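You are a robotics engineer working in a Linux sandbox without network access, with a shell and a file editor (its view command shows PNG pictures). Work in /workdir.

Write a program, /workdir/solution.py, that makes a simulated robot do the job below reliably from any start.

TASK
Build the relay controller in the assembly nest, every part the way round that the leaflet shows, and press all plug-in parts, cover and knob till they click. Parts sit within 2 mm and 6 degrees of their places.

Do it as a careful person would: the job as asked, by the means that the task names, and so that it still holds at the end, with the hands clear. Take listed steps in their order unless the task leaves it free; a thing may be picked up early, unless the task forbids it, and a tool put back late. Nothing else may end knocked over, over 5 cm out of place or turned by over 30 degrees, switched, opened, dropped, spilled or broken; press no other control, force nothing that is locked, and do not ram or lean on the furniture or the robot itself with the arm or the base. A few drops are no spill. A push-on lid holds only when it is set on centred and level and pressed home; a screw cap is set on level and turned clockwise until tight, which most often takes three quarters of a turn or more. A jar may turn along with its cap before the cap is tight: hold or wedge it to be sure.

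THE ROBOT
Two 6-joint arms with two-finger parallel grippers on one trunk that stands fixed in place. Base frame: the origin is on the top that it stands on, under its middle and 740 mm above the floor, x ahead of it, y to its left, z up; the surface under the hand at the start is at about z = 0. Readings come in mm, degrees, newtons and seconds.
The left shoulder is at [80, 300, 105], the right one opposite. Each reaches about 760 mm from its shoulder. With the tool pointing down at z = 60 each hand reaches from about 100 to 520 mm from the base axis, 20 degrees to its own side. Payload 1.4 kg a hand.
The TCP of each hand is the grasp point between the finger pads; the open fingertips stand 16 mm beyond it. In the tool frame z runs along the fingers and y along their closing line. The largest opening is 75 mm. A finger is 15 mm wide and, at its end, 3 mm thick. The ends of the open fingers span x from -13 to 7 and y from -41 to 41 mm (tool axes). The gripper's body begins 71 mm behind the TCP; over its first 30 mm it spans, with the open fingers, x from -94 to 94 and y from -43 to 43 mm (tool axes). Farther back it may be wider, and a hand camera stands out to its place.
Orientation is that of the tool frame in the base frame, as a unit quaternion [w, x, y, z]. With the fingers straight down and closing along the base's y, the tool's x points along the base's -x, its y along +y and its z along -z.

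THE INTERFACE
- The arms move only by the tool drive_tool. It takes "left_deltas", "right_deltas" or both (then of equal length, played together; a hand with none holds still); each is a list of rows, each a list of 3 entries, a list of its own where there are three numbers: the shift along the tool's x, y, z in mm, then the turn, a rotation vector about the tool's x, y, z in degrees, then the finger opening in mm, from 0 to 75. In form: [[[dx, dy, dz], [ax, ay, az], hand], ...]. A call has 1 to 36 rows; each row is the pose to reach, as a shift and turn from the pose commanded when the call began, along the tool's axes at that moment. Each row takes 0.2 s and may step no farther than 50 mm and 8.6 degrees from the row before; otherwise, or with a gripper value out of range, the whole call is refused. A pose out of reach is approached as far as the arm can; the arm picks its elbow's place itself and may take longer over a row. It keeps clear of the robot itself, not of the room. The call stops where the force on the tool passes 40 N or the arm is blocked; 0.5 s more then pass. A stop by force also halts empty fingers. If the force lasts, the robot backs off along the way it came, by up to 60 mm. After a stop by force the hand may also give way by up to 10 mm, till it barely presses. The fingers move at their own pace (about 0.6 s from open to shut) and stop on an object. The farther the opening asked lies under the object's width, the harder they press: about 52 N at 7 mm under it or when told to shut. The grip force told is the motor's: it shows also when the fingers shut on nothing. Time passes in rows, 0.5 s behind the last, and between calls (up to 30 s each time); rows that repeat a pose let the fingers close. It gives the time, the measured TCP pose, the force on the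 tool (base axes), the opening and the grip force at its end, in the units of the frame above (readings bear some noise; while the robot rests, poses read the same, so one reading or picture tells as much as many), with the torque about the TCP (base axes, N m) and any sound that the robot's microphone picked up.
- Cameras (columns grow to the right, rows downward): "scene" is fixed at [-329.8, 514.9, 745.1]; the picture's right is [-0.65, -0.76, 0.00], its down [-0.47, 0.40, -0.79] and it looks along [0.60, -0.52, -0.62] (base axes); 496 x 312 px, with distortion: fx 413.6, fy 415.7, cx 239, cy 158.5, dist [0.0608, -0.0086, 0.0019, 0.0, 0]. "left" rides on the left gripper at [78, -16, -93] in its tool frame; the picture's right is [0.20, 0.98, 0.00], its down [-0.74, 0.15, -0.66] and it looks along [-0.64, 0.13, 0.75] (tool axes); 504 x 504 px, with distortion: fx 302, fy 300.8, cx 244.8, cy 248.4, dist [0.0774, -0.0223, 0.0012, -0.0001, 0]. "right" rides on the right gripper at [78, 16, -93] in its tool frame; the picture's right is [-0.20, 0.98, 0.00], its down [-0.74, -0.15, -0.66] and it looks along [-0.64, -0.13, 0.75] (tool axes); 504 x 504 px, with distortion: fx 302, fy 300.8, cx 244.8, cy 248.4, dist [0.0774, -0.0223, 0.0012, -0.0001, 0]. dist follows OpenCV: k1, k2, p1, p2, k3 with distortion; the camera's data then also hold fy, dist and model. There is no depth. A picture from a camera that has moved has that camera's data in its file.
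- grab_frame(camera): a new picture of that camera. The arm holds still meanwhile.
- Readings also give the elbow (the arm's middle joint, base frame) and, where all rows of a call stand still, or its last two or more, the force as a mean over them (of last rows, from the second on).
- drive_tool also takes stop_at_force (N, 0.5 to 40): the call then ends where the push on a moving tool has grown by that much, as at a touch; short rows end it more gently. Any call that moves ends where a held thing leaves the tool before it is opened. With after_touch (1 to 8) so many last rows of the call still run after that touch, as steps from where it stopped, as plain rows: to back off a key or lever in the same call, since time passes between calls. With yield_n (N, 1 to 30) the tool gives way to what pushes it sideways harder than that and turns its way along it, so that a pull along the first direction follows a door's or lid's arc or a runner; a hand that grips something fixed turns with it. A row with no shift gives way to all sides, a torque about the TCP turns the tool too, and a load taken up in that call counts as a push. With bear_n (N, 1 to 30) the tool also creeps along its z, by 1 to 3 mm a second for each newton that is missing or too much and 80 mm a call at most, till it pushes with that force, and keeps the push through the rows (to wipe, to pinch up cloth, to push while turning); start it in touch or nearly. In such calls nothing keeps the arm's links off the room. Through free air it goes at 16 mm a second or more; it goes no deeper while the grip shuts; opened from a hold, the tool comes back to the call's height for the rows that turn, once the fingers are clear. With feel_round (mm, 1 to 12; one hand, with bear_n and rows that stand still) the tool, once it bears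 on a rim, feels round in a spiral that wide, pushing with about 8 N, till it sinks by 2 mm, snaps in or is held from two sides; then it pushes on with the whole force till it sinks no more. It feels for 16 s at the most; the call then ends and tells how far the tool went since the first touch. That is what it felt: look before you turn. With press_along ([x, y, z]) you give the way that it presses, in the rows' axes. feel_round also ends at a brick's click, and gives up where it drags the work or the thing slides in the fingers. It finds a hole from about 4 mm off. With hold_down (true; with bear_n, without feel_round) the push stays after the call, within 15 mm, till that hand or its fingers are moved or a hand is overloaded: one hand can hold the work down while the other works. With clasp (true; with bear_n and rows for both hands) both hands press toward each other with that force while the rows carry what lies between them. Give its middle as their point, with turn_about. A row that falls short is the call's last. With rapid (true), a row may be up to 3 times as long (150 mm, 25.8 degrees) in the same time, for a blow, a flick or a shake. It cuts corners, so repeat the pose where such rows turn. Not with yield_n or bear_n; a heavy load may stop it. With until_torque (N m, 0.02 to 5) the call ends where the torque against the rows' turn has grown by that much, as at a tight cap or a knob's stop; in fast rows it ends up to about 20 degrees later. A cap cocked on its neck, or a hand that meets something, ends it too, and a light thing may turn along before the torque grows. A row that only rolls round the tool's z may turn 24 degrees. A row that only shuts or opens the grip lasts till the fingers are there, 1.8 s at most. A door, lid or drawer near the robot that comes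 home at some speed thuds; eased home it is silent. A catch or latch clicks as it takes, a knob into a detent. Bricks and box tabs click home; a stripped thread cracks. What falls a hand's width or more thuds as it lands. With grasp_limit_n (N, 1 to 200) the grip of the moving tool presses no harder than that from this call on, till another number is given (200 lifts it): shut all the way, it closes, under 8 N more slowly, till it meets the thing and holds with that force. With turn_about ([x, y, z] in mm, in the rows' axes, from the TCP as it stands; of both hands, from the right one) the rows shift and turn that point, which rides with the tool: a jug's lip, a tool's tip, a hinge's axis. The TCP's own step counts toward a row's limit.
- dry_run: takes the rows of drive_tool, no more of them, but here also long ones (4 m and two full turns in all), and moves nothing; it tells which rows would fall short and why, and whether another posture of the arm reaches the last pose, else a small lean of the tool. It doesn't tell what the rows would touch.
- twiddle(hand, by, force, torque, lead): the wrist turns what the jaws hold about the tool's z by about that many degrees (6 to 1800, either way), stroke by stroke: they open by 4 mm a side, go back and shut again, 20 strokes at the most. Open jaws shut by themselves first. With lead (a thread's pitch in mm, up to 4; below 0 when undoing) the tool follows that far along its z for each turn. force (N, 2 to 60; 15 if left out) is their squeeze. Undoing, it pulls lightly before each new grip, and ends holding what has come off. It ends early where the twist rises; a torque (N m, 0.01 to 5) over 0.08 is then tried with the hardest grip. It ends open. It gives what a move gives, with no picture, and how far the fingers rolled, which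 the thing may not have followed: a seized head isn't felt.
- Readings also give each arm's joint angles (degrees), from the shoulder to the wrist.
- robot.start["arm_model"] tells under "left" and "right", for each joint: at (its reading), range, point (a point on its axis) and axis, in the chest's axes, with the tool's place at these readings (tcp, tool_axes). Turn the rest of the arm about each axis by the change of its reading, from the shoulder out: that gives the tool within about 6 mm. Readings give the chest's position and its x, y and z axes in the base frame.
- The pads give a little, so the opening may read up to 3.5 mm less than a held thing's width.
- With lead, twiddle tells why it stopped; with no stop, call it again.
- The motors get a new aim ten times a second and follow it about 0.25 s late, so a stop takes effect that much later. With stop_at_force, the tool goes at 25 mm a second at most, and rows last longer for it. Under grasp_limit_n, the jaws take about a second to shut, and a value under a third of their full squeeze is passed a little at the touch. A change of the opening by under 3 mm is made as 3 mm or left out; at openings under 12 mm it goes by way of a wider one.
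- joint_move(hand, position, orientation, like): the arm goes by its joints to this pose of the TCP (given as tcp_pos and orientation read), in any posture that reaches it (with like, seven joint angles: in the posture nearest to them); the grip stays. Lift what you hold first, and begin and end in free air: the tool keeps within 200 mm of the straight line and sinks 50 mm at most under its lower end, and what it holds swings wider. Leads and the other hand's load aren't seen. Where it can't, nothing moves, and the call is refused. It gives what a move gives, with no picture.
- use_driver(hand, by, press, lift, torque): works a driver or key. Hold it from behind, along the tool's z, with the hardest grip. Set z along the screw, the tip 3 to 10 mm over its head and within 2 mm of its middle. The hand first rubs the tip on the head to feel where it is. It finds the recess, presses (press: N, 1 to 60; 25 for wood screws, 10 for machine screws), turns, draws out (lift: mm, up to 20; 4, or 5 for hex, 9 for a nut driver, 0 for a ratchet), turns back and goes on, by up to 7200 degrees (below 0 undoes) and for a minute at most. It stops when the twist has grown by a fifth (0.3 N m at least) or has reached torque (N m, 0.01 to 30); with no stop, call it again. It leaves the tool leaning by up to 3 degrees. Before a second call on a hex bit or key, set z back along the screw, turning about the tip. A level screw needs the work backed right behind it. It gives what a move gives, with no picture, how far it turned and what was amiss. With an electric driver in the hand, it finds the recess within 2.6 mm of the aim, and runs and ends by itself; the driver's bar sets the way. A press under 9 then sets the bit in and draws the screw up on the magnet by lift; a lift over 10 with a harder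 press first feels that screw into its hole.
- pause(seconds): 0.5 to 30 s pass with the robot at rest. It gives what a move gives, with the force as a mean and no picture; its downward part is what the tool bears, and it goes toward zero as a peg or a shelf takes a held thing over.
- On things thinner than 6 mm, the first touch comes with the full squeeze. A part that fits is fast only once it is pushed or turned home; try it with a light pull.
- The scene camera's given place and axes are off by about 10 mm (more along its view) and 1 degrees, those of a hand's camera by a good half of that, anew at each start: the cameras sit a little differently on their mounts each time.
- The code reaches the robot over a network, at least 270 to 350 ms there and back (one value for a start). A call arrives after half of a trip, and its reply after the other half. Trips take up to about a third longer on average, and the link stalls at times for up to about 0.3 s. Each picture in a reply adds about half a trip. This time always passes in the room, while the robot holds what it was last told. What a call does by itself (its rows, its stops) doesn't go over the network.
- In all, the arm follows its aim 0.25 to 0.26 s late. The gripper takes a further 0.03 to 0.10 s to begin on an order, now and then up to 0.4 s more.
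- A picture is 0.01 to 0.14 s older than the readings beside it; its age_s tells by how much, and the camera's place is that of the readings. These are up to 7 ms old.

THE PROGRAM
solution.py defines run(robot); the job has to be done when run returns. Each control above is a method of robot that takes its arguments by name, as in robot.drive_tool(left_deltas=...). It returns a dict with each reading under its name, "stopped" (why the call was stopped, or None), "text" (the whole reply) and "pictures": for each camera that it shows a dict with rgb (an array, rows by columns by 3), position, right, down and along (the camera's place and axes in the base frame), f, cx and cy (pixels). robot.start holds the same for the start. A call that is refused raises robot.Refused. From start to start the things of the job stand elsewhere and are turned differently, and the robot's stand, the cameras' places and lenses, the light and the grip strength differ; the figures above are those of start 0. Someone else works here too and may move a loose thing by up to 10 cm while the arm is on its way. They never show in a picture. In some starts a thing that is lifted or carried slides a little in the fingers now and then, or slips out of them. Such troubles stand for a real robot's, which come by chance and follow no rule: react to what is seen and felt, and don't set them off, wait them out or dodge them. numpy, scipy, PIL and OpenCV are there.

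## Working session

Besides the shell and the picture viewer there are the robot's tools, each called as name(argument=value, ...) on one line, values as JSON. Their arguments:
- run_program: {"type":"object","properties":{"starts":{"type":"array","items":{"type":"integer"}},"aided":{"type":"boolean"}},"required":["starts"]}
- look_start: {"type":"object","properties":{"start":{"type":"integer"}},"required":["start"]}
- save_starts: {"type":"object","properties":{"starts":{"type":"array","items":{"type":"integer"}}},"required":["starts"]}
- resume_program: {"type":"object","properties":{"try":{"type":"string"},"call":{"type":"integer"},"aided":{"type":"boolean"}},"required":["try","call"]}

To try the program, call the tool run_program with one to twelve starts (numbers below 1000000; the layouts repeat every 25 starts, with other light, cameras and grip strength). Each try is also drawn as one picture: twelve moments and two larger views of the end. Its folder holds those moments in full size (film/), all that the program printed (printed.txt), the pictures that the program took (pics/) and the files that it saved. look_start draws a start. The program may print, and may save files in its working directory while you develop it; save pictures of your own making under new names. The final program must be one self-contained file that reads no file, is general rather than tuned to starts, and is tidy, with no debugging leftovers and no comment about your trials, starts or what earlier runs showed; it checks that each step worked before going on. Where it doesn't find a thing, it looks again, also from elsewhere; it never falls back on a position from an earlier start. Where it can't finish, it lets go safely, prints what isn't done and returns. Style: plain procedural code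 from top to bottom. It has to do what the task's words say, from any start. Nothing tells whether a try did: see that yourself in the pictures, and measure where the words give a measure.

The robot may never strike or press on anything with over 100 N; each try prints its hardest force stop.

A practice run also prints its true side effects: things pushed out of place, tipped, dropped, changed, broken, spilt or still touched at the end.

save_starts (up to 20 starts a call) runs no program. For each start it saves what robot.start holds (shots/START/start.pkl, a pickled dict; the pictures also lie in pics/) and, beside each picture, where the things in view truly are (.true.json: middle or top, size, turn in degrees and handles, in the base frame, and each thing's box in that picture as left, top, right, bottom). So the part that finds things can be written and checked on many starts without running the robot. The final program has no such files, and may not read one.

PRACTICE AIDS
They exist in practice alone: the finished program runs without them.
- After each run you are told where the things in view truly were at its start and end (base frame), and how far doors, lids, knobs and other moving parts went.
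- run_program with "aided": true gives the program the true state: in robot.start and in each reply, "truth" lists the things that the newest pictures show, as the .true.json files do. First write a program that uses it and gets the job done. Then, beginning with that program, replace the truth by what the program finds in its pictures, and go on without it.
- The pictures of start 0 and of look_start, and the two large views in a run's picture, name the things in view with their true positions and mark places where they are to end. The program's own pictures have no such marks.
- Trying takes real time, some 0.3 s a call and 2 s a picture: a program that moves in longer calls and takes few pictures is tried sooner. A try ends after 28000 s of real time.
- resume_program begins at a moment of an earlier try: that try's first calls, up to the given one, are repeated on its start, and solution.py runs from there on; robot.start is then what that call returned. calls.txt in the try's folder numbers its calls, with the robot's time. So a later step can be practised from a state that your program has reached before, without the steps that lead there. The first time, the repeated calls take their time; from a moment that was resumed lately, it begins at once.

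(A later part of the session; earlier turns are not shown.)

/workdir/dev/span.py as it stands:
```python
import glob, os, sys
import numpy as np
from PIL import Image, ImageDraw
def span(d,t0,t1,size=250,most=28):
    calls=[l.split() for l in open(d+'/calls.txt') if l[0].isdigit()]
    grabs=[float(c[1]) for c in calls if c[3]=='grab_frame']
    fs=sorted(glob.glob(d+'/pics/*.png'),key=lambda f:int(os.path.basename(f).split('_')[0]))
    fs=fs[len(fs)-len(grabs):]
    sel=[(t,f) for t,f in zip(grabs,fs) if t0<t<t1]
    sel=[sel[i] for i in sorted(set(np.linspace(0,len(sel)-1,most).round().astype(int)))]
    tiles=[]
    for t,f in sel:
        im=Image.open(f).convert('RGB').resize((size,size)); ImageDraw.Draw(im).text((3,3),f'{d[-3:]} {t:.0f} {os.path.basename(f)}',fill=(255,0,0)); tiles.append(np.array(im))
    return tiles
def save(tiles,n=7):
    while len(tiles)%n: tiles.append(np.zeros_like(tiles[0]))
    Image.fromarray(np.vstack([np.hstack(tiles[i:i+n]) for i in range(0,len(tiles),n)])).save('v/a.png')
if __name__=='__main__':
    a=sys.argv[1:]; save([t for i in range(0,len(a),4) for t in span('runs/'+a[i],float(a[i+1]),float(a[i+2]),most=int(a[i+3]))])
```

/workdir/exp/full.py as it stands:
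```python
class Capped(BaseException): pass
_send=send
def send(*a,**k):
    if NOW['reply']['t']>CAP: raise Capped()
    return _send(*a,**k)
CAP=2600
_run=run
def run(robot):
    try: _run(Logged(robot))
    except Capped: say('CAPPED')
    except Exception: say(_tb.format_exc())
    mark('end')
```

View /workdir/runs/037_start840/film.png

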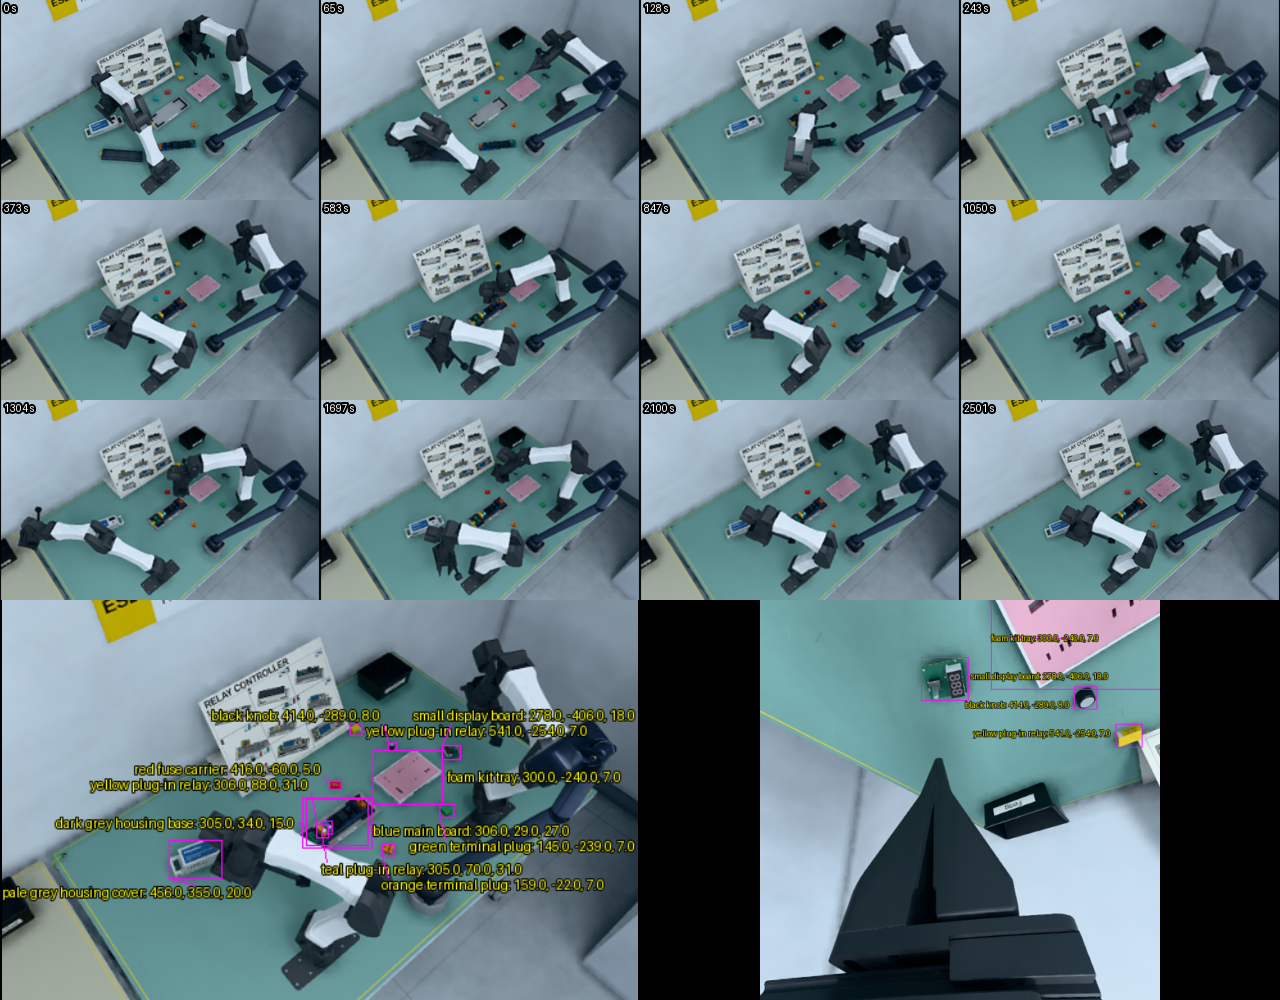

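View /workdir/v/a.png

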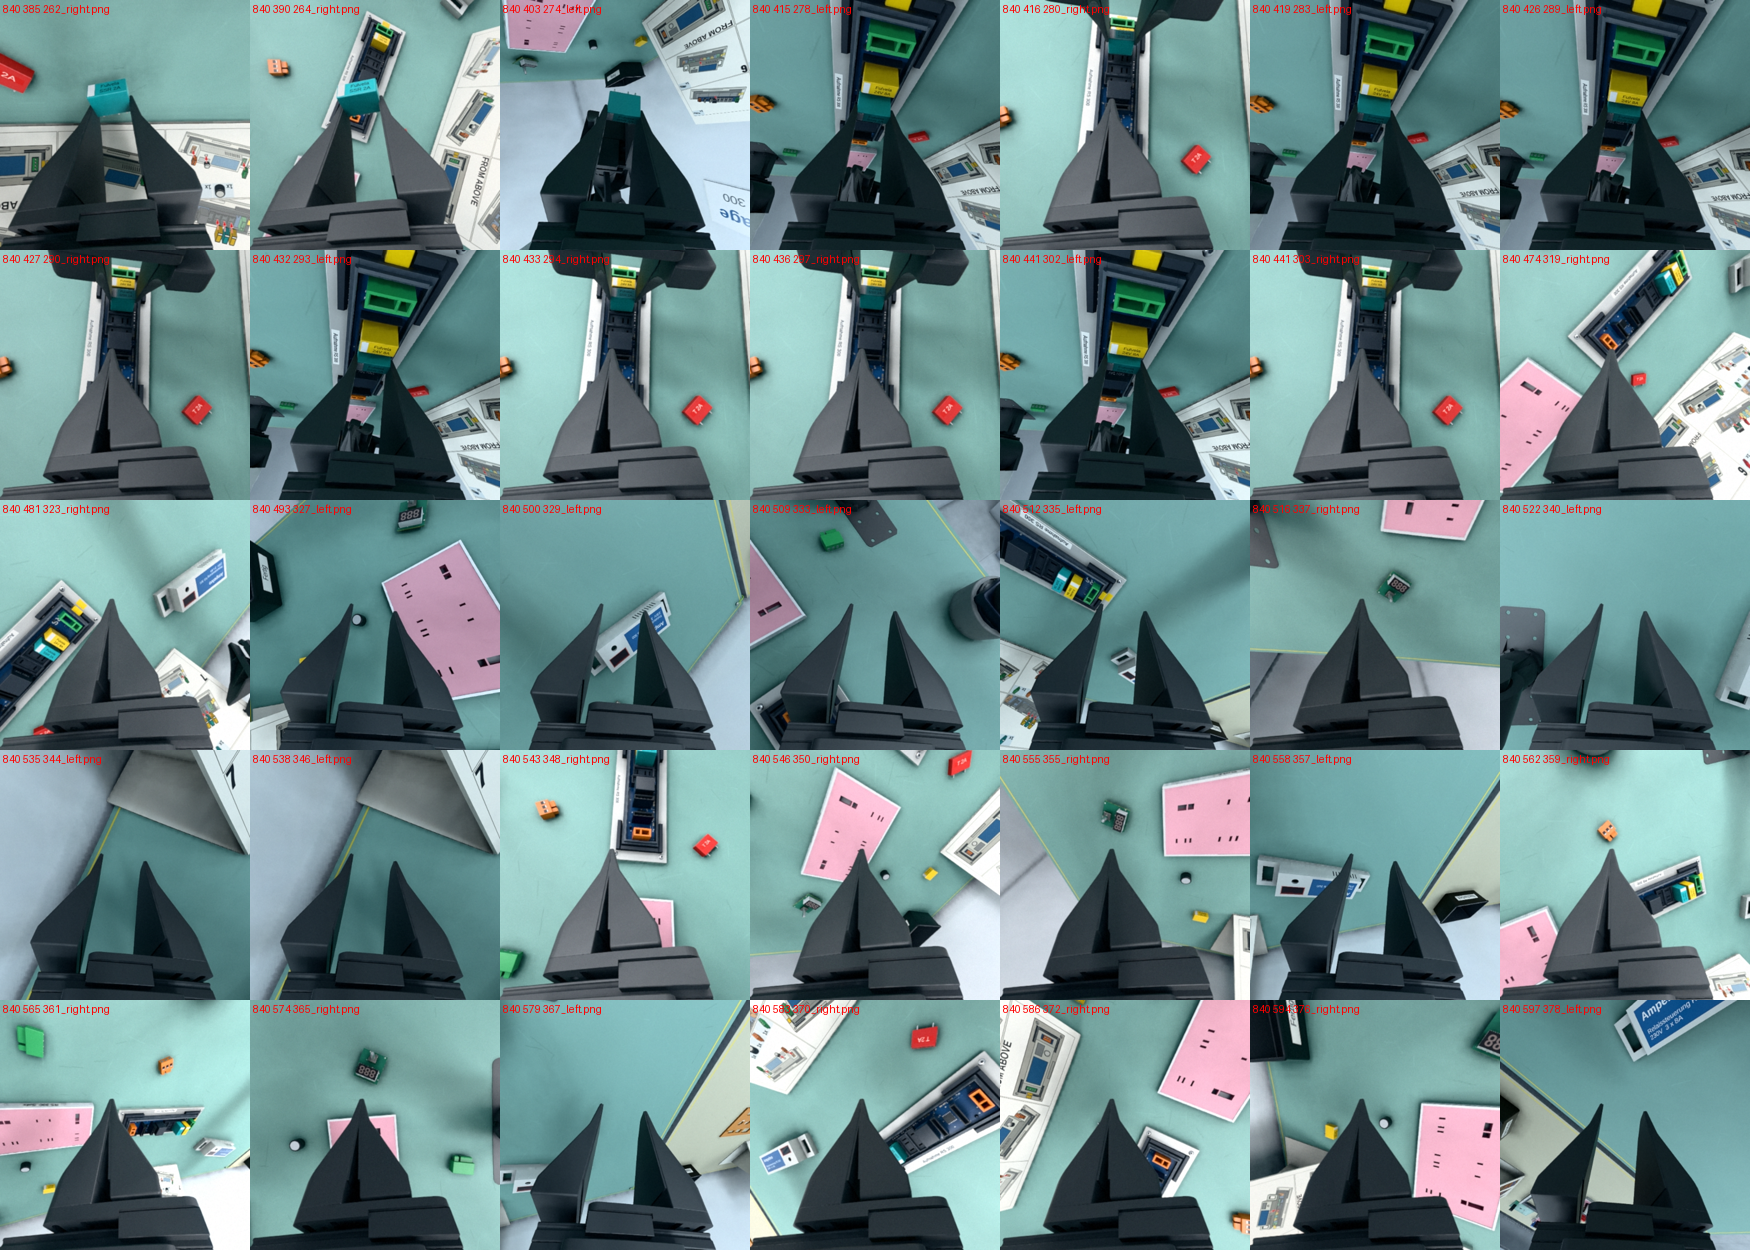

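```bash
cd /workdir && sed 's/^CAP=2600/CAP=760/' exp/full.py > exp/part.py && ./build.sh exp/part.py && cat src/70_finding.py
```

```text
# ---------------------------------------------------------------- finding things
# A thing is a dict: its name, kind and pose, the pose in which it would rest at the origin, whether it lies
# flat on the mat, its grip (its pose in the tool frame) while it is held, and whether it is built in.

PARTS = ["base", "board", "yellow relay", "teal relay", "second yellow relay", "fuse", "display", "cover", "knob",
         "orange plug", "green plug"]
LARGE = ("nest", "tray", "board", "cover", "base")
SURVEY = np.radians([[0, -22, 110, 80, 90, 0], [-15, -25, 120, 75, 120, -110], [-35, -35, 110, 80, 75, 60],
                     [-10, -20, 95, 80, 80, 75], [-10, -10, 80, 80, 55, 110], [-5, -30, 115, 80, 45, 90]])


def kind_of(name):
    return name.replace("second ", "")


def middle_of(thing):
    return moved(thing["pose"], SHAPES[thing["kind"]]["middle"])


def is_upset(thing):
    """Whether a thing lies on its side or on its top."""
    return thing["kind"] in TOPPLERS or thing["pose"][2, 2] < 0.6


def record(name, T, sightings=(), flat=False):
    """Notes a thing at a new place, with what some views told of it."""
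    kind = kind_of(name)
    rest = max(RESTS[kind], key=lambda rest: rest[2, :3] @ T[2, :3])
    thing = NOW["things"][name] = dict(name=name, kind=kind, pose=T, rest=rest, flat=flat, built=False)
    NOW["sightings"] += [dict(s, thing=thing) for s in sightings if s["found"] > 0.55 * s["sought"] and s["found"] > 15]
    return thing


def views_of(names, pictures):
    """Views in which all but the named thing or things make up the scene."""
    scene = [(SHAPES[t["kind"]], t["pose"]) for t in NOW["things"].values() if t["name"] not in np.atleast_1d(names)]
    views = []
    for picture in pictures:
        hands = [(finger_shape(gap), tool_pose(hand, q)) for hand, (q, gap) in picture["hands"].items()]
        hands += [(PALM, tool_pose(OTHER[picture["hand"]]))] * bool(NOW["held"])
        views.append((picture, camera_pose(picture), scene + hands))
    return views


def showing(pictures, point, margin=10):
    """Those pictures in which a point may show."""
    kept = []
    for picture in pictures:
        seen = moved(inverse(camera_pose(picture)), point)
        column, row = project(picture, seen).astype(int)
        if seen[2] > 30 and margin <= min(column, row) and max(column, row) < 504 - margin and not picture["robot"][row, column]:
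            kept.append(picture)
    return kept


def hide_others(name, pictures):
    """Hides the known things, so that they aren't taken for the named one."""
    known = [(MARK if t["kind"] == "nest" and name not in LARGE else SHAPES[t["kind"]]["bulk"], t["pose"])
             for t in NOW["things"].values() if t["name"] != name and t["kind"] != "tray"]
    low = [(SHAPES[kind]["bulk"], NOW["things"][kind]["pose"]) for kind in ("nest", "tray") if kind in NOW["things"] and kind != name]
    for picture in pictures:
        picture["hidden"] = picture["robot"] | outline_mask(picture, known, 1)
        picture["ground"] = np.maximum(picture["odds"][..., 0], outline_mask(picture, low, 1) * np.uint8(200))


def bare_assembly(name, pictures):
    """Hides of the nest and of what is built in it only what is coloured like the named part, which may have fallen onto it."""
    kind, things = kind_of(name), NOW["things"].values()
    fixed = [t for t in things if t["built"] or t["kind"] == "nest"]
    loose = [(SHAPES[t["kind"]]["bulk"], t["pose"]) for t in things if not t["built"] and t["name"] not in (name, "nest", "tray")]
    alike = [PAINTS.index(paint) for paint in {"base": ["dark"], "knob": ["dark"]}.get(kind, [TELLTALE[kind]])]
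    for picture in pictures:
        back = inverse(camera_pose(picture))
        _, paint, _, owner = cast([(SHAPES[t["kind"]], back @ t["pose"]) for t in fixed], rays(picture, np.mgrid[1:504:3, 1:504:3].T))
        same, solid = (cv2.dilate(np.kron(mask.reshape(168, 168), np.ones((3, 3), np.uint8)), np.ones((7, 7), np.uint8))
                       for mask in (np.isin(paint, alike), owner >= 0))
        picture["hidden"] = picture["robot"] | outline_mask(picture, loose, 1) | (same > 0)
        picture["ground"] = np.maximum(picture["ground"], solid * np.uint8(200))


def variants(kind, T):
    """The poses in which a shape would have about the same outline as at T."""
    centre = pose(None, SHAPES[kind]["middle"])
    turns = FACES if kind == "knob" else [yawed(angle) for angle in range(0, 360, {"tray": 360, "display": 90}.get(kind, 180))]
    if kind in TOPPLERS:
        turns = [hinge(0, np.radians(angle)) @ turn for angle in range(0, 360, 180 if kind == "fuse" else 90)
                 for turn in turns[:1 if kind == "fuse" else 2]]
    return [T @ centre @ turn @ inverse(centre) for turn in turns]


def gain(views, shape, T):
    """Square mm of the pictures that a shape at T explains better than what lies behind it, and all that it covers."""
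    total, area, step = 0.0, 1e-6, shape["radius"] / 22
    grid = np.mgrid[-25:26, -25:26].reshape(2, -1).T
    grid = grid[np.linalg.norm(grid, axis=1) < 25] * step
    for picture, camera, others in views:
        back = inverse(camera)
        centre = moved(back @ T, shape["middle"])
        points = centre + grid @ Rotation.align_vectors([centre], [(0, 0, 1)])[0].as_matrix().T[:2]
        pixels = project(picture, points)
        column, row = pixels.round().astype(int).clip(0, 503).T
        shown = (pixels > 0).all(1) & (pixels < 503).all(1) & (points[:, 2] > 20) & ~picture["robot"][row, column]
        if shown.any():
            sights, odds = points[shown] / points[shown, 2:], picture["odds"][row[shown], column[shown]] / 255
            depth, paint, _, _ = cast([(shape, back @ T)], sights)
            behind, backdrop, _, _ = cast(overlapping(picture, [(s, back @ P) for s, P in others], pixels[shown]), sights)
            front = np.flatnonzero(depth < behind)
            total += (odds[front, paint[front]] - odds[front, backdrop[front]]).sum() * step ** 2
            area += len(front) * step ** 2
    return total, area


def edge_merit(sightings):
    """How well a fitted pose explains the edges of some views, on the scale of gain()."""
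    return sum((s["found"] - 0.5 * s["sought"]) * s["seen"][2, 3] / 60 for s in sightings)


def identify(name, pictures, seeds, spread=(4, 4, 3, 10, 10, 10)):
    """Fits every variant of some rough poses: (score, pose, quality, sightings) for each, the best first."""
    kind, views = kind_of(name), views_of(name, pictures)
    shape, results = SHAPES[kind], []
    for k, seed in enumerate(seeds):
        if any(mm < 4 and degrees < 15 for T in seeds[:k] for mm, degrees in (apart(T, V) for V in variants(kind, seed))):
            continue
        for start in variants(kind, seed):
            T, quality, sightings = fit(views, shape, start, spread, (5, 3, 1.8, 1.2, 0.8))
            results.append((gain(views, shape, T)[0] + edge_merit(sightings), T, quality, sightings))
    return sorted(results, key=lambda result: -result[0])


def search(name, pictures, near=None):
    """The likely poses of a thing in some pictures, the best first. In doubt, it may lie askew, even on the assembly."""
    hide_others(name, pictures)
    kind, rated = kind_of(name), []
    shape = SHAPES[kind]
    slack = (4, 4) if kind in LARGE else (8, 16)
    likely = hunt(pictures, kind, near, slack, 3000 if near is None else 1500, 24)[:10]
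    for paint in UPSET_TELLTALES.get(kind, []) if near or NOW["doubt"] else []:
        likely += hunt(pictures, kind, near, slack, 2000, 24, paint)[:4]
    if NOW["doubt"] and name in PARTS:
        bare_assembly(name, pictures)
        around = near or (middle_of(NOW["things"]["nest"]), 150)
        likely += hunt(pictures, kind, around, (12, 16), 4000, 40, "dark" if kind == "knob" else None, kind not in LARGE)[:8]
    for T, score in likely:
        middle = moved(T, shape["middle"])
        in_reach = name not in PARTS or distance_from_shoulder(middle) < 820 and middle[0] > -50
        fresh = all(np.linalg.norm(middle[:2] - miss[:2]) > 30 for missed, miss in NOW["misses"] if missed == name)
        if score > 0.15 and in_reach and fresh:
            better, area = gain(views_of(name, showing(pictures, middle)), shape, T)
            rated += [(score + better / area, T)] * int(better > 0.05 * area)
    return [T for rating, T in sorted(rated, key=lambda r: -r[0]) if rating > 0.4]


def find_large(name, pictures):
    """Finds a large thing in single pictures, while the arms' errors are still unknown."""
    hide_others(name, pictures)
    found = []
    for picture in pictures:
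        seeds = [T for T, score in hunt([picture], name, slack=(15, 3), tries=1500, keep=15)[:2] if score > 0.25]
        for seed in seeds:
            best = identify(name, [picture], [seed], (10, 10, 15, 3, 3, 4))[0]
            if best[2] > 0.75:
                found.append(best)
                break
    alike = [[r for r in found if apart(r[1], T)[0] < 70 and apart(r[1], T)[1] < 15] for _, T, _, _ in found]
    best = max(alike, key=lambda group: sum(r[3][0]["found"] for r in group), default=None)
    if best:
        record(name, best[0][1], [r[3][0] for r in best], flat=True)


def find_leaflet(pictures):
    """The leaflet stands somewhere behind the nest, and faces it."""
    hide_others("leaflet", pictures)
    T = NOW["things"]["nest"]["pose"] @ shift(y=300)
    for extent in (140, 25):
        steps = np.linspace(-extent, extent, 15)
        poses = np.array([T @ shift(x, y) @ yawed(turn) for x in steps for y in steps for turn in steps[1::3] / 20])
        scores = likeness(pictures, SHAPES["leaflet"], poses)
        T = poses[scores.argmax()]
    fitted, quality, _ = fit(views_of("leaflet", pictures), SHAPES["leaflet"], T, (10, 10, 1, 0.3, 0.3, 2),
                             (9, 6, 4, 2.5, 1.4, 0.8), play=(2, 0, 0.5))
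    record("leaflet", fitted if quality > 0.6 else T)


def survey():
    """Looks all round from safe postures, learns the arms' errors and notes everything that shows; tells if the nest does."""
    for hand in SIDE:
        calibrate_seat(develop(NOW["robot"].start["pictures"][hand], hand))
        restate(hand)
    for turn in (0, 8, -8):
        pictures = []
        for k, q in enumerate(SURVEY + np.radians([turn, 0, 0, 0, turn, 0])):
            send({hand: in_between(hand, [NOW["command"][hand], q]) for hand in SIDE}, 0 if k else 35)
            pictures += [snap(hand) for hand in SIDE]
        for picture in pictures[:2]:
            calibrate_seat(picture)
        study(pictures)
        if "nest" in NOW["things"]:
            find_leaflet(pictures)
            gather(["bin"] + PARTS + ["second bin"], pictures)
            mark("survey")
            return True
    return False


def study(pictures):
    """Finds the large things, and from them the arms' errors."""
    for picture in pictures:
        cover_robot(picture)
    for name in LARGE:
        find_large(name, pictures)
    calibrate(8)
    for picture in pictures:
        cover_robot(picture)
    for name in [name for name in LARGE if name in NOW["things"]]:
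        old = NOW["things"][name]
        _, T, _, _ = identify(name, pictures, [old["pose"]])[0]
        NOW["sightings"] = [s for s in NOW["sightings"] if s["thing"] is not old]
        record(name, T, [s for view in views_of(name, pictures) for s in fit([view], SHAPES[name], T, (3, 3, 3, 1, 1, 1))[2]
                         if s["found"] > 0.7 * s["sought"]], flat=True)
    calibrate(5)


def gather(names, pictures):
    """Notes those of the named things that are still missing where they most likely show."""
    for name in sorted(names, key=lambda name: name in ("display", "knob")):
        likely = name not in NOW["things"] and search(name, pictures)
        if likely:
            record(name, likely[0])


def refresh(picture, skip=None):
    """Learns from the nest in a new picture, and follows the loose things that have been moved."""
    nest = NOW["things"]["nest"]
    for sighting in fit(views_of("nest", [picture]), SHAPES["nest"], nest["pose"], (4, 4, 4, 1, 1, 1))[2]:
        if sighting["found"] > max(60, 0.7 * sighting["sought"]):
            NOW["sightings"].append(dict(sighting, thing=nest))
    for name, thing in list(NOW["things"].items()):
        loose = name in PARTS and name != skip and not thing["built"] and "grip" not in thing
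        if loose and showing([picture], middle_of(thing), 30):
            shape = SHAPES[thing["kind"]]
            better, area = gain(views_of(name, [picture]), shape, thing["pose"])
            likely = better < 0.1 * area and area > 100 and search(name, [picture], (middle_of(thing), 120))
            if likely and np.linalg.norm(moved(likely[0], shape["middle"]) - middle_of(thing)) > 8:
                record(name, likely[0])


def same_pose(kind, A, B):
    if kind == "knob":
        return np.linalg.norm(A[:3, 3] - B[:3, 3]) < 5
    return any(mm < 6 and degrees < 25 for mm, degrees in [apart(A, B), apart(A, B @ yawed(180))][:2 if kind == "fuse" else 1])


def levelled(thing, eye):
    """The pose at rest on the mat that looks most like a thing's pose from some place."""
    rest, middle, seen = thing["rest"], SHAPES[thing["kind"]]["middle"], middle_of(thing)
    place = eye + (seen - eye) * (moved(rest, middle)[2] - eye[2]) / (seen[2] - eye[2])
    turn = thing["pose"] @ inverse(rest)
    return hinge(2, np.arctan2(turn[1, 0] - turn[0, 1], turn[0, 0] + turn[1, 1]), place) @ pose(rest[:3, :3]) @ shift(*-middle)


def note_resting(name, pictures, T, quality, sightings):
    """Notes a thing that was fitted to some pictures; as lying flat if it touches nothing else and looks as good that way."""
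    shape, thing = SHAPES[kind_of(name)], record(name, T)
    for twin in [t for t in NOW["things"].values() if t is not thing and t["kind"] == thing["kind"] and not t["built"]]:
        if np.linalg.norm(middle_of(twin) - middle_of(thing)) < 16:
            del NOW["things"][twin["name"]]
    start = levelled(thing, camera_pose(pictures[-1])[:3, 3])
    flat = fit(views_of(name, pictures), shape, start, (4, 4, 3, 0.5, 0.5, 4), (5, 3, 1.8, 1.2, 0.8))
    free = leeway([(shape["bulk"], P) for P in (T, start, flat[0])], surroundings([thing], -50)) > 2
    say("   flat", free, "%.2f" % flat[1], flat[0][:3, 3].round(1), flat[0][2, :3].round(2))
    if free and flat[1] > quality - 0.1:
        record(name, flat[0], flat[2], abs(moved(flat[0], shape["middle"])[2] - moved(start, shape["middle"])[2]) < 5)
    else:
        record(name, T, sightings)
    calibrate()


def tell_ends_apart(name, pictures, T):
    """For a large thing whose ends look nearly alike: by how much the likelier way round leads, and its fit that way."""
    shape, views = SHAPES[kind_of(name)], views_of(name, pictures)
    lead = gain(views, shape, T)[0] - gain(views, shape, T @ yawed(180))[0]
    return abs(lead), fit(views, shape, T @ yawed(180 * (lead < 0)), (3, 3, 3, 3, 3, 3), (1.8, 1.2, 0.8))


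def examine(name):
    """Looks at a thing closely, from several sides, till its pose is beyond doubt; tells whether it was found."""
    kind, pictures, sides, blanks = kind_of(name), [], [], 0
    shape = SHAPES[kind]
    for _ in range(6):
        thing = NOW["things"][name]
        middle, top = middle_of(thing), thing["pose"][:3, 2] * is_upset(thing)

        def dislike(toward):
            likest = max([toward @ side for side in sides], default=0)
            return 400 * abs(toward[2] - (0.75 if sides else 0.9)) + 900 * max(0, likest - 0.65) - 200 * (toward @ top) * bool(sides)

        picture = look_at(middle, max(2.2 * shape["radius"], 150 if pictures else 190 + 50 * blanks), dislike)
        if picture is None:
            return False
        sides.append(unit(camera_pose(picture)[:3, 3] - middle))
        refresh(picture, name)
        for group in [pictures + [picture], [picture]][:1 + bool(pictures)]:
            seeds = [thing["pose"]] + search(name, group, (middle, 125))[:8 if NOW["doubt"] else 1]
            results = identify(name, group, seeds + [seeds[:2][-1] @ shift(x) for x in (-36, -24, -12, 12, 24, 36) if name in LARGE])
            if any(s["view"] == len(group) - 1 and s["found"] > 0.42 * s["sought"] for s in results[0][3]):
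                break
        else:
            say("  ", name, "blank %.2f" % results[0][2])
            blanks += 1
            if blanks > 1 + len(pictures):
                return False
            continue
        pictures = group
        score, T, quality, sightings = results[0]
        lead = score - max([r[0] for r in results if not same_pose(kind, r[1], T)], default=-1e3)
        if kind == "base":
            lead, (T, quality, sightings) = tell_ends_apart(name, pictures, T)
        say("  ", name, len(pictures), picture["hand"], "q %.2f lead %.0f" % (quality, lead), T[:3, 3].round(1), T[2, :3].round(2))
        if quality > (0.66 if NOW["doubt"] and len(pictures) < 4 else 0.5) and lead > 30 and len(pictures) > 1:
            note_resting(name, pictures, T, quality, sightings)
            return True
        record(name, T)
    return False


def look_around(name):
    """Searches the mat, spot by spot, for a thing that is missing."""
    nest = NOW["things"]["nest"]["pose"]
    spots = moved(nest, np.array([(x, y, 0.0) for y in (0, -170, 150, 290) for x in (0, 220, -220, 440, -440)]))
    for spot in spots[(spots[:, 0] > 30) & (np.linalg.norm(spots, axis=1) < 900)]:
        picture = look_at(spot + NOW["chance"].normal(0, 25, 3) * (1, 1, 0), 280)
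        gather(PARTS, [picture] if picture else [])
        if name in NOW["things"]:
            return


def locate(name):
    """The named thing, with its pose just seen."""
    for _ in range(4):
        if name not in NOW["things"]:
            look_around(name)
        if name in NOW["things"]:
            if examine(name):
                return NOW["things"][name]
            NOW["misses"].append((name, middle_of(NOW["things"].pop(name))))
    NOW["misses"].clear()
    raise Trouble(f"the {name} can't be found")
```

run_program(starts=[840,841])

```text
start 840: the program ran to its end; ended at 764 s after 420 calls; force stops 0; side effects: none; picture: runs/038_start840/film.png
truly, at the start (base frame, mm): dark grey housing base middle [268.0, 382.0, 7.0], turned -134.0 degrees; blue main board middle [128.0, 129.0, 13.0], turned 57.0 degrees; yellow plug-in relay middle [544.0, -253.0, 7.0], turned -7.0 degrees; teal plug-in relay middle [425.0, 23.0, 7.0], turned 14.0 degrees; yellow plug-in relay middle [446.0, -192.0, 7.0], turned -16.0 degrees; red fuse carrier middle [416.0, -60.0, 5.0], turned -43.0 degrees; green terminal plug middle [145.0, -239.0, 7.0], turned -100.0 degrees; orange terminal plug middle [159.0, -22.0, 7.0], turned 28.0 degrees; small display board middle [278.0, -406.0, 18.0], turned -27.0 degrees; pale grey housing cover middle [456.0, 355.0, 20.0], turned -105.0 degrees; black knob middle [414.0, -289.0, 8.0], turned 127.0 degrees; foam kit tray middle [300.0, -240.0, 7.0], turned -90.0 degrees; finished goods bin middle [635.0, -470.0, 30.0], turned -90.0 degrees; controller leaflet middle [591.0, 18.0, 133.0], turned -92.0 degrees
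truly, at the end (base frame, mm): dark grey housing base middle [305.0, 35.0, 15.0], turned -90.0 degrees; blue main board middle [304.0, 30.0, 27.0], turned -90.0 degrees; green terminal plug middle [145.0, -239.0, 7.0], turned -100.0 degrees; orange terminal plug middle [159.0, -22.0, 7.0], turned 28.0 degrees; small display board middle [304.0, -18.0, 47.0], turned -90.0 degrees; pale grey housing cover middle [305.0, 30.0, 37.0], turned -90.0 degrees; black knob middle [414.0, -289.0, 8.0], turned 127.0 degrees; foam kit tray middle [300.0, -240.0, 7.0], turned -90.0 degrees; finished goods bin middle [635.0, -470.0, 30.0], turned -90.0 degrees; controller leaflet middle [591.0, 18.0, 133.0], turned -92.0 degrees
Attempt 1 at the board failed: the board isn't where it was

start 841: the program ran to its end; ended at 761 s after 392 calls; force stops 0; side effects: none; picture: runs/038_start841/film.png
truly, at the start (base frame, mm): dark grey housing base middle [315.0, 413.0, 7.0], turned -2.0 degrees; blue main board middle [603.0, 363.0, 13.0], turned -137.0 degrees; yellow plug-in relay middle [313.0, -142.0, 7.0], turned -50.0 degrees; teal plug-in relay middle [6.0, 97.0, 7.0], turned -180.0 degrees; yellow plug-in relay middle [412.0, -3.0, 7.0], turned 89.0 degrees; red fuse carrier middle [283.0, 252.0, 5.0], turned -81.0 degrees; green terminal plug middle [291.0, -73.0, 7.0], turned 16.0 degrees; orange terminal plug middle [327.0, -11.0, 7.0], turned 173.0 degrees; small display board middle [481.0, 114.0, 18.0], turned 152.0 degrees; pale grey housing cover middle [665.0, 295.0, 20.0], turned -148.0 degrees; black knob middle [188.0, -171.0, 8.0], turned -100.0 degrees; finished goods bin middle [258.0, -428.0, 30.0], turned -135.0 degrees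; foam kit tray middle [184.0, -28.0, 7.0], turned -135.0 degrees; controller leaflet middle [580.0, -54.0, 133.0], turned -136.0 degrees
truly, at the end (base frame, mm): dark grey housing base middle [382.0, 163.0, 15.0], turned -135.0 degrees; blue main board middle [379.0, 160.0, 27.0], turned -135.0 degrees; yellow plug-in relay middle [395.0, 176.0, 31.0], turned -135.0 degrees; teal plug-in relay middle [408.0, 189.0, 31.0], turned -135.0 degrees; yellow plug-in relay middle [420.0, 201.0, 31.0], turned -134.0 degrees; red fuse carrier middle [383.0, 164.0, 30.0], turned 46.0 degrees; green terminal plug middle [291.0, -73.0, 7.0], turned 16.0 degrees; orange terminal plug middle [327.0, -11.0, 7.0], turned 173.0 degrees; small display board middle [345.0, 126.0, 47.0], turned -135.0 degrees; pale grey housing cover middle [343.0, 315.0, 20.0], turned -136.0 degrees; black knob middle [188.0, -171.0, 8.0], turned -100.0 degrees; finished goods bin middle [258.0, -428.0, 30.0], turned -135.0 degrees; foam kit tray middle [184.0, -28.0, 7.0], turned -135.0 degrees; controller leaflet middle [580.0, -54.0, 133.0], turned -136.0 degrees
Attempt 1 at the teal relay failed: there is no clear way for the left arm
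```

```bash
cd /workdir && cp solution_final_v2.py solution.py; grep -nE "yellow relay|##" runs/038_start840/dbg.txt | cut -c1-170 | head -50; grep -n "def develop" -B32 -A48 src/40_vision.py; grep -n "def hunt" -B28 -A48 src/40_vision.py; cat runs/037_start840/pics/350_right.json; cat dev/dbg.py
```

```text
1:  20    26 ## survey real 42 cpu 12
17:  43    84 ## plan base real 104 cpu 21
24:  51    97 ## held base real 117 cpu 22
32:  62   116 ## lined base real 146 cpu 23
42:  74   130 ## lined base real 169 cpu 24
48:  81   137 ## final base real 182 cpu 24
49:  83   141 ## built base real 185 cpu 24
54:  88   153 ## plan board real 198 cpu 28
57:  90   159 ## trouble board real 204 cpu 29
62:  94   169 ## plan board real 218 cpu 34
69: 102   186 ## held board real 234 cpu 35
77: 116   213 ## lined board real 273 cpu 38
83: 123   220 ## final board real 288 cpu 38
84: 125   224 ## built board real 291 cpu 39
85: 128   232    yellow relay 1 right q 0.84 lead 70 [ 553.3 -254.7    6.9] [ 1. -0.  0.]
86: 130   240    yellow relay 2 right q 0.85 lead 197 [ 553.5 -254.8    6.1] [ 1.   -0.   -0.01]
88: 130   240 carry yellow relay ('right', 24) 11
89: 130   240 ## plan yellow relay real 306 cpu 40
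95: 139   255 carry yellow relay ('right', 0) 11
102: 150   275 carry yellow relay ('left', 0) None
103: 150   275 ## held yellow relay real 347 cpu 41
111: 161   294 ## lined yellow relay real 384 cpu 43
116: 166   302 ## final yellow relay real 404 cpu 44
117: 168   305 ## built yellow relay real 407 cpu 44
122: 173   318 ## plan teal relay real 424 cpu 46
136: 193   350 ## held teal relay real 469 cpu 47
144: 205   370 ## lined teal relay real 514 cpu 49
152: 214   384 ## final teal relay real 558 cpu 50
153: 216   387 ## built teal relay real 562 cpu 50
154: 219   395    second yellow relay 1 right q 0.84 lead 83 [ 454.  -198.7    5.8] [ 1.   -0.05 -0.01]
155: 221   402    second yellow relay 2 right q 0.81 lead 191 [ 454.1 -197.9    6.2] [ 1.    0.   -0.01]
157: 221   402 carry second yellow relay ('right', 23) 39
158: 221   402 ## plan second yellow relay real 578 cpu 52
164: 229   414 carry second yellow relay ('right', 0) 39
171: 240   432 carry second yellow relay ('left', 0) None
172: 240   432 ## held second yellow relay real 620 cpu 52
180: 251   452 ## lined second yellow relay real 668 cpu 55
188: 260   466 ## final second yellow relay real 720 cpu 56
189: 262   469 ## built second yellow relay real 723 cpu 56
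194: 267   481 ## plan fuse real 737 cpu 57
225: 314   564 ## plan fuse real 850 cpu 62
232: 322   575 ## held fuse real 864 cpu 62
240: 331   594 ## lined fuse real 906 cpu 65
245: 336   602 ## final fuse real 935 cpu 65
246: 338   604 ## built fuse real 939 cpu 65
263: 362   659 ## plan display real 1005 cpu 71
270: 371   673 ## held display real 1021 cpu 71
278: 379   690 ## lined display real 1050 cpu 73
283: 384   698 ## final display real 1077 cpu 74
284: 386   701 ## built display real 1081 cpu 74
227-def outline_mask(picture, placed, grow=0):
228-    """The pixels covered by some (bulk, pose in the world)."""
229-    mask = np.zeros(picture["rgb"].shape[:2], np.uint8)
230-    back = inverse(camera_pose(picture))
231-    for bulk, T in placed:
232-        x, y, z = (back @ T @ bulk["middle"])[:3]
233-        for cloud in bulk["clouds"] if max(abs(x), abs(y)) - z < 1.5 * bulk["radius"] else []:
234-            points = moved(back @ T, cloud)
235-            if points[:, 2].min() < 40:
236-                points = np.vstack([(points[::3, None] + (points - points[::3, None]) * part).reshape(-1, 3)
237-                                    for part in (0.25, 0.5, 0.75, 1)])
238-            points = points[(points[:, 2] > 15) & (np.abs(points[:, :2]).max(1) < 3 * points[:, 2])]
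239-            if len(points):
240-                cv2.fillConvexPoly(mask, cv2.convexHull(project(picture, points).round().astype(np.int32)), 1)
241-    return cv2.dilate(mask, np.ones((2 * grow + 1, 2 * grow + 1), np.uint8)) > 0
242-
243-
244-def cover_robot(picture):
245-    """Marks the robot in a picture: all of it as hidden, and as covered but for its fingers and what lies behind a held thing."""
246-    back = inverse(camera_pose(picture))
247-    depth = min([(back @ tool_pose(hand))[2, 3] for hand in NOW["held"]], default=np.inf)
248-    seen, covering = [], [(FIXTURES, np.eye(4))]
249-    for hand, (q, gap) in picture["hands"].items():
250-        frames = true_chain(hand, q)
251-        gripper = gripper_bulks(hand, frames[-1], gap)
252-        body = gripper[4:5] + link_bulks(frames)[:4] if hand == picture["hand"] else gripper[4:] + link_bulks(frames)
253-        seen += gripper[:4] + body
254-        covering += [(bulk, T) for bulk, T in body if (back @ T @ bulk["middle"])[2] < depth]
255-    picture["covered"] = outline_mask(picture, covering, 2)
256-    picture["robot"] = picture["hidden"] = picture["covered"] | outline_mask(picture, seen, 3)
257-
258-
259:def develop(picture, hand):
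260-    """Adds the joint angles at a picture, its colours balanced on the mat, and the odds of each paint."""
261-    flange = pose(nearest_rotation(np.column_stack([picture[key] for key in ("right", "down", "along")])), picture["position"])
262-    colour = picture["rgb"].astype(np.float32)
263-    red, green, blue = colour[::4, ::4].reshape(-1, 3).T
264-    mat = (red > 0.62 * green) & (red < 0.86 * green) & (blue > 0.87 * green) & (blue < 1.06 * green) & (green > 80)
265-    if mat.mean() > 0.04:
266-        NOW["balance"][hand] = PALETTE[0] / np.median([red[mat], green[mat], blue[mat]], 1)
267-    colour *= NOW["balance"][hand].astype(np.float32)
268-    levels = np.minimum(cv2.GaussianBlur(colour, (3, 3), 0.6) // 5, 63).astype(int)
269-    joints = dict(NOW["joints"], **{hand: unchain(hand, flange @ inverse(MOUNT[hand]), slack=1)})
270-    picture = dict(picture, hand=hand, joints=joints[hand], hands={h: (joints[h], NOW["gap"][h]) for h in SIDE},
271-                   colour=colour, odds=TINT_TABLE[levels @ (4096, 64, 1)])
272-    picture["ground"] = picture["odds"][..., 0]
273-    cover_robot(picture)
274-    return picture
275-
276-
277-def snap(hand):
278-    return develop(NOW["robot"].grab_frame(camera=hand)["pictures"][hand], hand)
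279-
280-
281-def add_patches(kind):
282-    """Points on a shape's faces with their paints, and points that lie just outside its outline."""
283-    shape, chance = SHAPES[kind], np.random.default_rng(0)
284-    found = []
285-    for direction in unit(np.array(box(1, 1.1, 1.2) + [(0.1, 0, 1), (1, 0.1, 0), (-1, 0.1, 0)])):
286-        eye = pose(Rotation.align_vectors([-direction], [(0, 0, 1)])[0].as_matrix(), shape["middle"] + 20 * shape["radius"] * direction)
287-        aims = moved(inverse(eye), chance.uniform(shape["corners"][0], shape["corners"][-1], (300, 3)))
288-        depth, paint, normal, owner = cast([(shape, inverse(eye))], aims / aims[:, 2:])
289-        rows = np.column_stack([moved(eye, aims / aims[:, 2:] * depth[:, None]), normal @ eye[:3, :3].T, paint])
290-        found.append(rows[(owner == 0) & ((rows[:, 5] > -0.5) | (kind in UPSET_TELLTALES))])
291-    found = np.vstack(found)
292-    found = found[(found[:, 6] != PAINTS.index("steel")) | (kind == "display")]
293-    weight = np.bincount(found[:, 6].astype(int))[found[:, 6].astype(int)] ** -0.5
294-    shape["patches"] = found[chance.choice(len(found), 80 if kind in UPSET_TELLTALES else 60, replace=False, p=weight / weight.sum())]
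295-    gap, halo = 1.5 + 0.04 * shape["radius"], []
296-    for axis, a, b in itertools.product(range(3), (-1, 1), (-1, 1)):
297-        first, second = np.eye(3)[(axis + 1) % 3] * a, np.eye(3)[(axis + 2) % 3] * b
298-        number = int(1.5 + 7 * shape["half"][axis] / shape["radius"])
299-        for along in (np.arange(number) + 0.5) / number * 2 - 1:
300-            point = shape["middle"] + (first + second) * (shape["half"] + gap) + np.eye(3)[axis] * along * shape["half"]
301-            halo.append([*point, *first, *second])
302-    shape["halo"] = np.array(halo)
303-
304-
305-def likeness(pictures, shape, poses):
306-    """From -1 to 1: how well the colours in some pictures agree with a shape at each of several poses."""
307-    patches, halo = shape["patches"], shape["halo"]
320-        shown = (column == pixels[..., 0]) & (row == pixels[..., 1]) & (seen[..., 2] > 15) & ~picture["hidden"][row, column]
321-        eye = unit(-(middle[near, None] @ R)[:, 0])
322-        facing = np.clip(eye @ patches[:, 3:6].T * 2.5 - 0.25, 0, 1)
323-        edge = (eye @ halo[:, 3:6].T) * (eye @ halo[:, 6:].T) < 0
324-        odds = picture["odds"]
325-        inside = odds[row[:, :inner], column[:, :inner], paints] / 127.5 - 1
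326-        outside = (picture["ground"][row[:, inner:], column[:, inner:]] - odds[row[:, inner:], column[:, inner:], main].astype(float)) / 255
327-        score, share = 0, 1
328-        for value, weight, known, part in [(inside, facing, shown[:, :inner], 0.6), (outside, edge, shown[:, inner:], 0.4)]:
329-            score = score + part * (value * weight * known).sum(1) / ((weight * known).sum(1) + 1e-6)
330-            share = share * (weight * known).sum(1) / (weight.sum(1) + 1e-6)
331-        total[near] += score * share * (2 + score) ** 2
332-        trust[near] += share * (2 + score) ** 2
333-    return total / np.maximum(trust + 0.6, 5.0)
334-
335-
336-def support(spots, kind):
337-    """About the height of what a thing would lie on at some spots: the nest or what is built in it, the tray or the mat."""
338-    heights = np.zeros(len(spots))
339-    for thing in NOW["things"].values():
340-        shape = SHAPES[thing["kind"]]
341-        if thing["built"] or thing["kind"] in {"nest", "tray"} - {kind}:
342-            inside = (shape["half"] - np.abs(moved(inverse(thing["pose"]), spots[:, :3])))[:, :2].min(1)
343-            top = thing["pose"][2, 3] * thing["built"] + shape["middle"][2] + shape["half"][2]
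344-            heights = np.maximum(heights, np.clip(0.5 + inside / 20, 0, 1) * top)
345-    return heights
346-
347-
348:def hunt(pictures, kind, near=None, slack=(4, 4), tries=3000, keep=30, upset=None, askew=False):
349-    """Likely poses of a thing that is at rest, the best first, with their likeness.
350-
351-    near is a (place, radius) to search in; slack lets the height and the tilt differ, in mm and degrees.
352-    The search starts from the patches of a telltale paint; with upset, from those of that paint on the thing fallen over.
353-    With askew, the thing may lean any way.
354-    """
355-    shape, chance = SHAPES[kind], NOW["chance"]
356-    paint = PAINTS.index(upset or TELLTALE[kind])
357-    rests = RESTS[kind] + RESTS[kind][:2] * 4 if kind in TOPPLERS else RESTS[kind][1:] if upset else RESTS[kind][:1]
358-    rests = np.array(rests)[chance.integers(len(rests), size=tries)]
359-    if askew:
360-        rests[:, :3, :3] = Rotation.from_quat(chance.normal(size=(tries, 4))).as_matrix()
361-        rests[:, 2, 3] = -(rests[:, 2, :3] @ shape["dots"][::10, :3].T).min(1)
362-    marks = shape["patches"][shape["patches"][:, 6] == paint][:, :3]
363-    marks = (rests[:, :3, :3] @ marks[chance.integers(len(marks), size=tries), :, None])[..., 0] + rests[:, :3, 3]
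364-    sights = [np.zeros((0, 7))]
365-    for picture in pictures:
366-        _, blobs, stats, _ = cv2.connectedComponentsWithStats(((picture["odds"][..., paint] > 140) & ~picture["hidden"]).astype(np.uint8))
367-        rows, columns = np.nonzero(blobs)
368-        area = stats[blobs[rows, columns], cv2.CC_STAT_AREA]
369-        pick = chance.permutation(np.flatnonzero(area > 5))[:20000]
370-        if len(pick):
371-            camera = camera_pose(picture)
372-            directions = rays(picture, np.column_stack([columns[pick], rows[pick]])) @ camera[:3, :3].T
373-            sights.append(np.column_stack([np.tile(camera[:3, 3], (len(pick), 1)), directions, area[pick] ** -0.6 * len(area) / len(pick)]))
374-    sights = np.vstack(sights)
375-    ground = sights[:, :2] + sights[:, 3:5] * (marks[:, 2].mean() - sights[:, 2:3]) / np.minimum(sights[:, 5:6], -1e-3)
376-    centre, radius = near or ((350, 0), 900)
377-    sights = sights[np.linalg.norm(ground - centre[:2], axis=1) < radius + shape["radius"]]
378-    if not len(sights):
379-        return []
380-    sights = sights[chance.choice(len(sights), tries, p=sights[:, 6] / sights[:, 6].sum())]
381-    states = np.zeros((tries, 6))
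382-    for _ in range(2):
383-        spots = sights[:, :3] + sights[:, 3:6] * (marks[:, 2:] + states[:, 2:3] - sights[:, 2:3]) / sights[:, 5:6]
384-        states[:, 2] = support(spots, kind)
385-    middles = rests[:, :3, :3] @ shape["middle"] + rests[:, :3, 3]
386-    states[:, 5] = chance.uniform(-np.pi, np.pi, tries)
387-    states[:, :2] = (spots + Rotation.from_rotvec(states[:, 3:]).apply(middles - marks))[:, :2]
388-
389-    def rate(states, rests):
390-        poses = np.tile(np.eye(4), (len(states), 1, 1))
391-        poses[:, :3, :3] = Rotation.from_euler("xyz", states[:, 3:]).as_matrix() @ rests[:, :3, :3]
392-        poses[:, :3, 3] = states[:, :3] - poses[:, :3, :3] @ shape["middle"]
393-        poses[:, 2, 3] += rests[:, 2, :3] @ shape["middle"] + rests[:, 2, 3]
394-        oddness = ((states[:, 2] - support(states, kind)) / slack[0]) ** 2 + (np.degrees(states[:, 3:5]) ** 2).sum(1) / slack[1] ** 2
395-        oddness += 6 if upset or askew else 3 * (np.abs(rests[:, 2, 0]) < 0.5) * (kind in TOPPLERS)
396-        return poses, likeness(pictures, shape, poses) - 0.02 * oddness - (np.linalg.norm(states[:, :2] - centre[:2], axis=1) > radius)
{"position": [195.0, -143.5, 253.7], "right": [0.8195, 0.4788, 0.315], "down": [0.2139, -0.7653, 0.6071], "along": [0.5318, -0.4302, -0.7295], "f": 302.0, "cx": 244.8, "cy": 248.4, "fy": 300.8, "dist": [0.0774, -0.0223, 0.0012, -0.0001, 0], "model": "radial", "age_s": 0.03}from lib import *
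import lib,pickle,time,sys
from zoom import zoom,tile,load,frames
np.set_printoptions(precision=2,suppress=True,linewidth=200)
def overlay(pic,scene,cam=None,box=None,s=400,gamma=.8,ks=None,pad=10):
    cam=camera_pose(pic) if cam is None else cam; sc=[(m,inverse(cam)@T) for m,T in scene]
    SS=[edge_samples(pic,*sc[k],sc[:k]+sc[k+1:]) for k in (ks or range(len(sc)))]; SS=[S for S in SS if S is not None]
    if box is None:
        if SS: p=np.vstack([S['pixels'] for S in SS]); box=np.r_[p.min(0)-pad,p.max(0)+pad].astype(int)
        else: box=np.array([0,0,504,504])
    box=np.array(box)
    if s>50: s=s/max(box[2]-box[0],box[3]-box[1])
    im=zoom(pic['rgb'],[int(b) for b in box],s,gamma,grid=0)
    for S in SS:
        for p,h in zip((S['pixels']-box[:2]+.5)*s-.5,S['coloured']): cv2.circle(im,(int(p[0]*16),int(p[1]*16)),12,(255,0,255) if h else (0,255,255),-1,cv2.LINE_AA,4)
    return im
def label(im,t): cv2.putText(im,str(t),(3,14),0,.5,(255,0,0),1); return im
class Start:
    def __init__(s,L): s.start=L[0][2]
def replay(run,n,tags=None):
    """{tag: (state at the mark, pictures taken since the previous mark)}"""
    L=load(run,n); begin(Start(L)); out={}; raw=[]
    for name,k,r in L[1:]:
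        if name=='grab_frame': raw.append((r['pictures'][k['camera']],k['camera'],dict(NOW['joints']),dict(NOW['gap'])))
        elif name=='mark':
            if tags is None or k['tag'] in tags: out[k['tag']]=(r,raw)
            raw=[]
        elif isinstance(r,dict) and 'left_tcp_pos' in r: note(r)
    return out
def enter(state,raw=()):
    NOW.update(pickle.loads(pickle.dumps(state))); keep=dict(NOW['joints']),dict(NOW['gap']); P=[]
    for p,h,j,g in raw:
        NOW['joints'],NOW['gap']=j,g; P.append(develop(p,h))
    NOW['joints'],NOW['gap']=keep
    return P
def marks(run,n):
    """list of (tag, call, state, raw pictures since the previous mark)"""
    L=load(run,n); begin(Start(L)); out=[]; raw=[]
    for name,k,r in L[1:]:
        if name=='grab_frame': raw.append((r['pictures'][k['camera']],k['camera'],dict(NOW['joints']),dict(NOW['gap'])))
        elif name=='mark': out.append((k['tag'],k['call'],r,raw)); raw=[]
        elif isinstance(r,dict) and 'left_tcp_pos' in r: note(r)
    return out
def at(run,n,call,M={}):
    if (run,n) not in M: M.clear(); M[run,n]=marks(run,n)
    tag,c,st,raw=next(m for m in M[run,n] if m[1]>=call); return enter(st,raw)
def scene_of(*names): return [(SHAPES[NOW['things'][k]['kind']],NOW['things'][k]['pose']) for k in names]
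def calls(run,n): return [x for x in load(run,n) if x[0] not in('mark','start')]
def pic(L,i): return label(L[i-1][2]['pictures'][L[i-1][1]['camera']]['rgb'].copy(),i)
def last_pic(L,i):
    while L[i-1][0]!='grab_frame': i-=1
    return pic(L,i)
def asm(T=None):
    nest=NOW['things']['nest']['pose']; T=nest if T is None else T
    return [(SHAPES[t['kind']],T@inverse(nest)@t['pose']) for t in NOW['things'].values() if t['built'] or t['name']=='nest']
def held(): return [(SHAPES[t['kind']],t['pose']) for t in NOW['held'].values()]
```

```bash
cd /workdir && python dev/span.py 037_start840 600 1150 42
```

```text
(no output)
```

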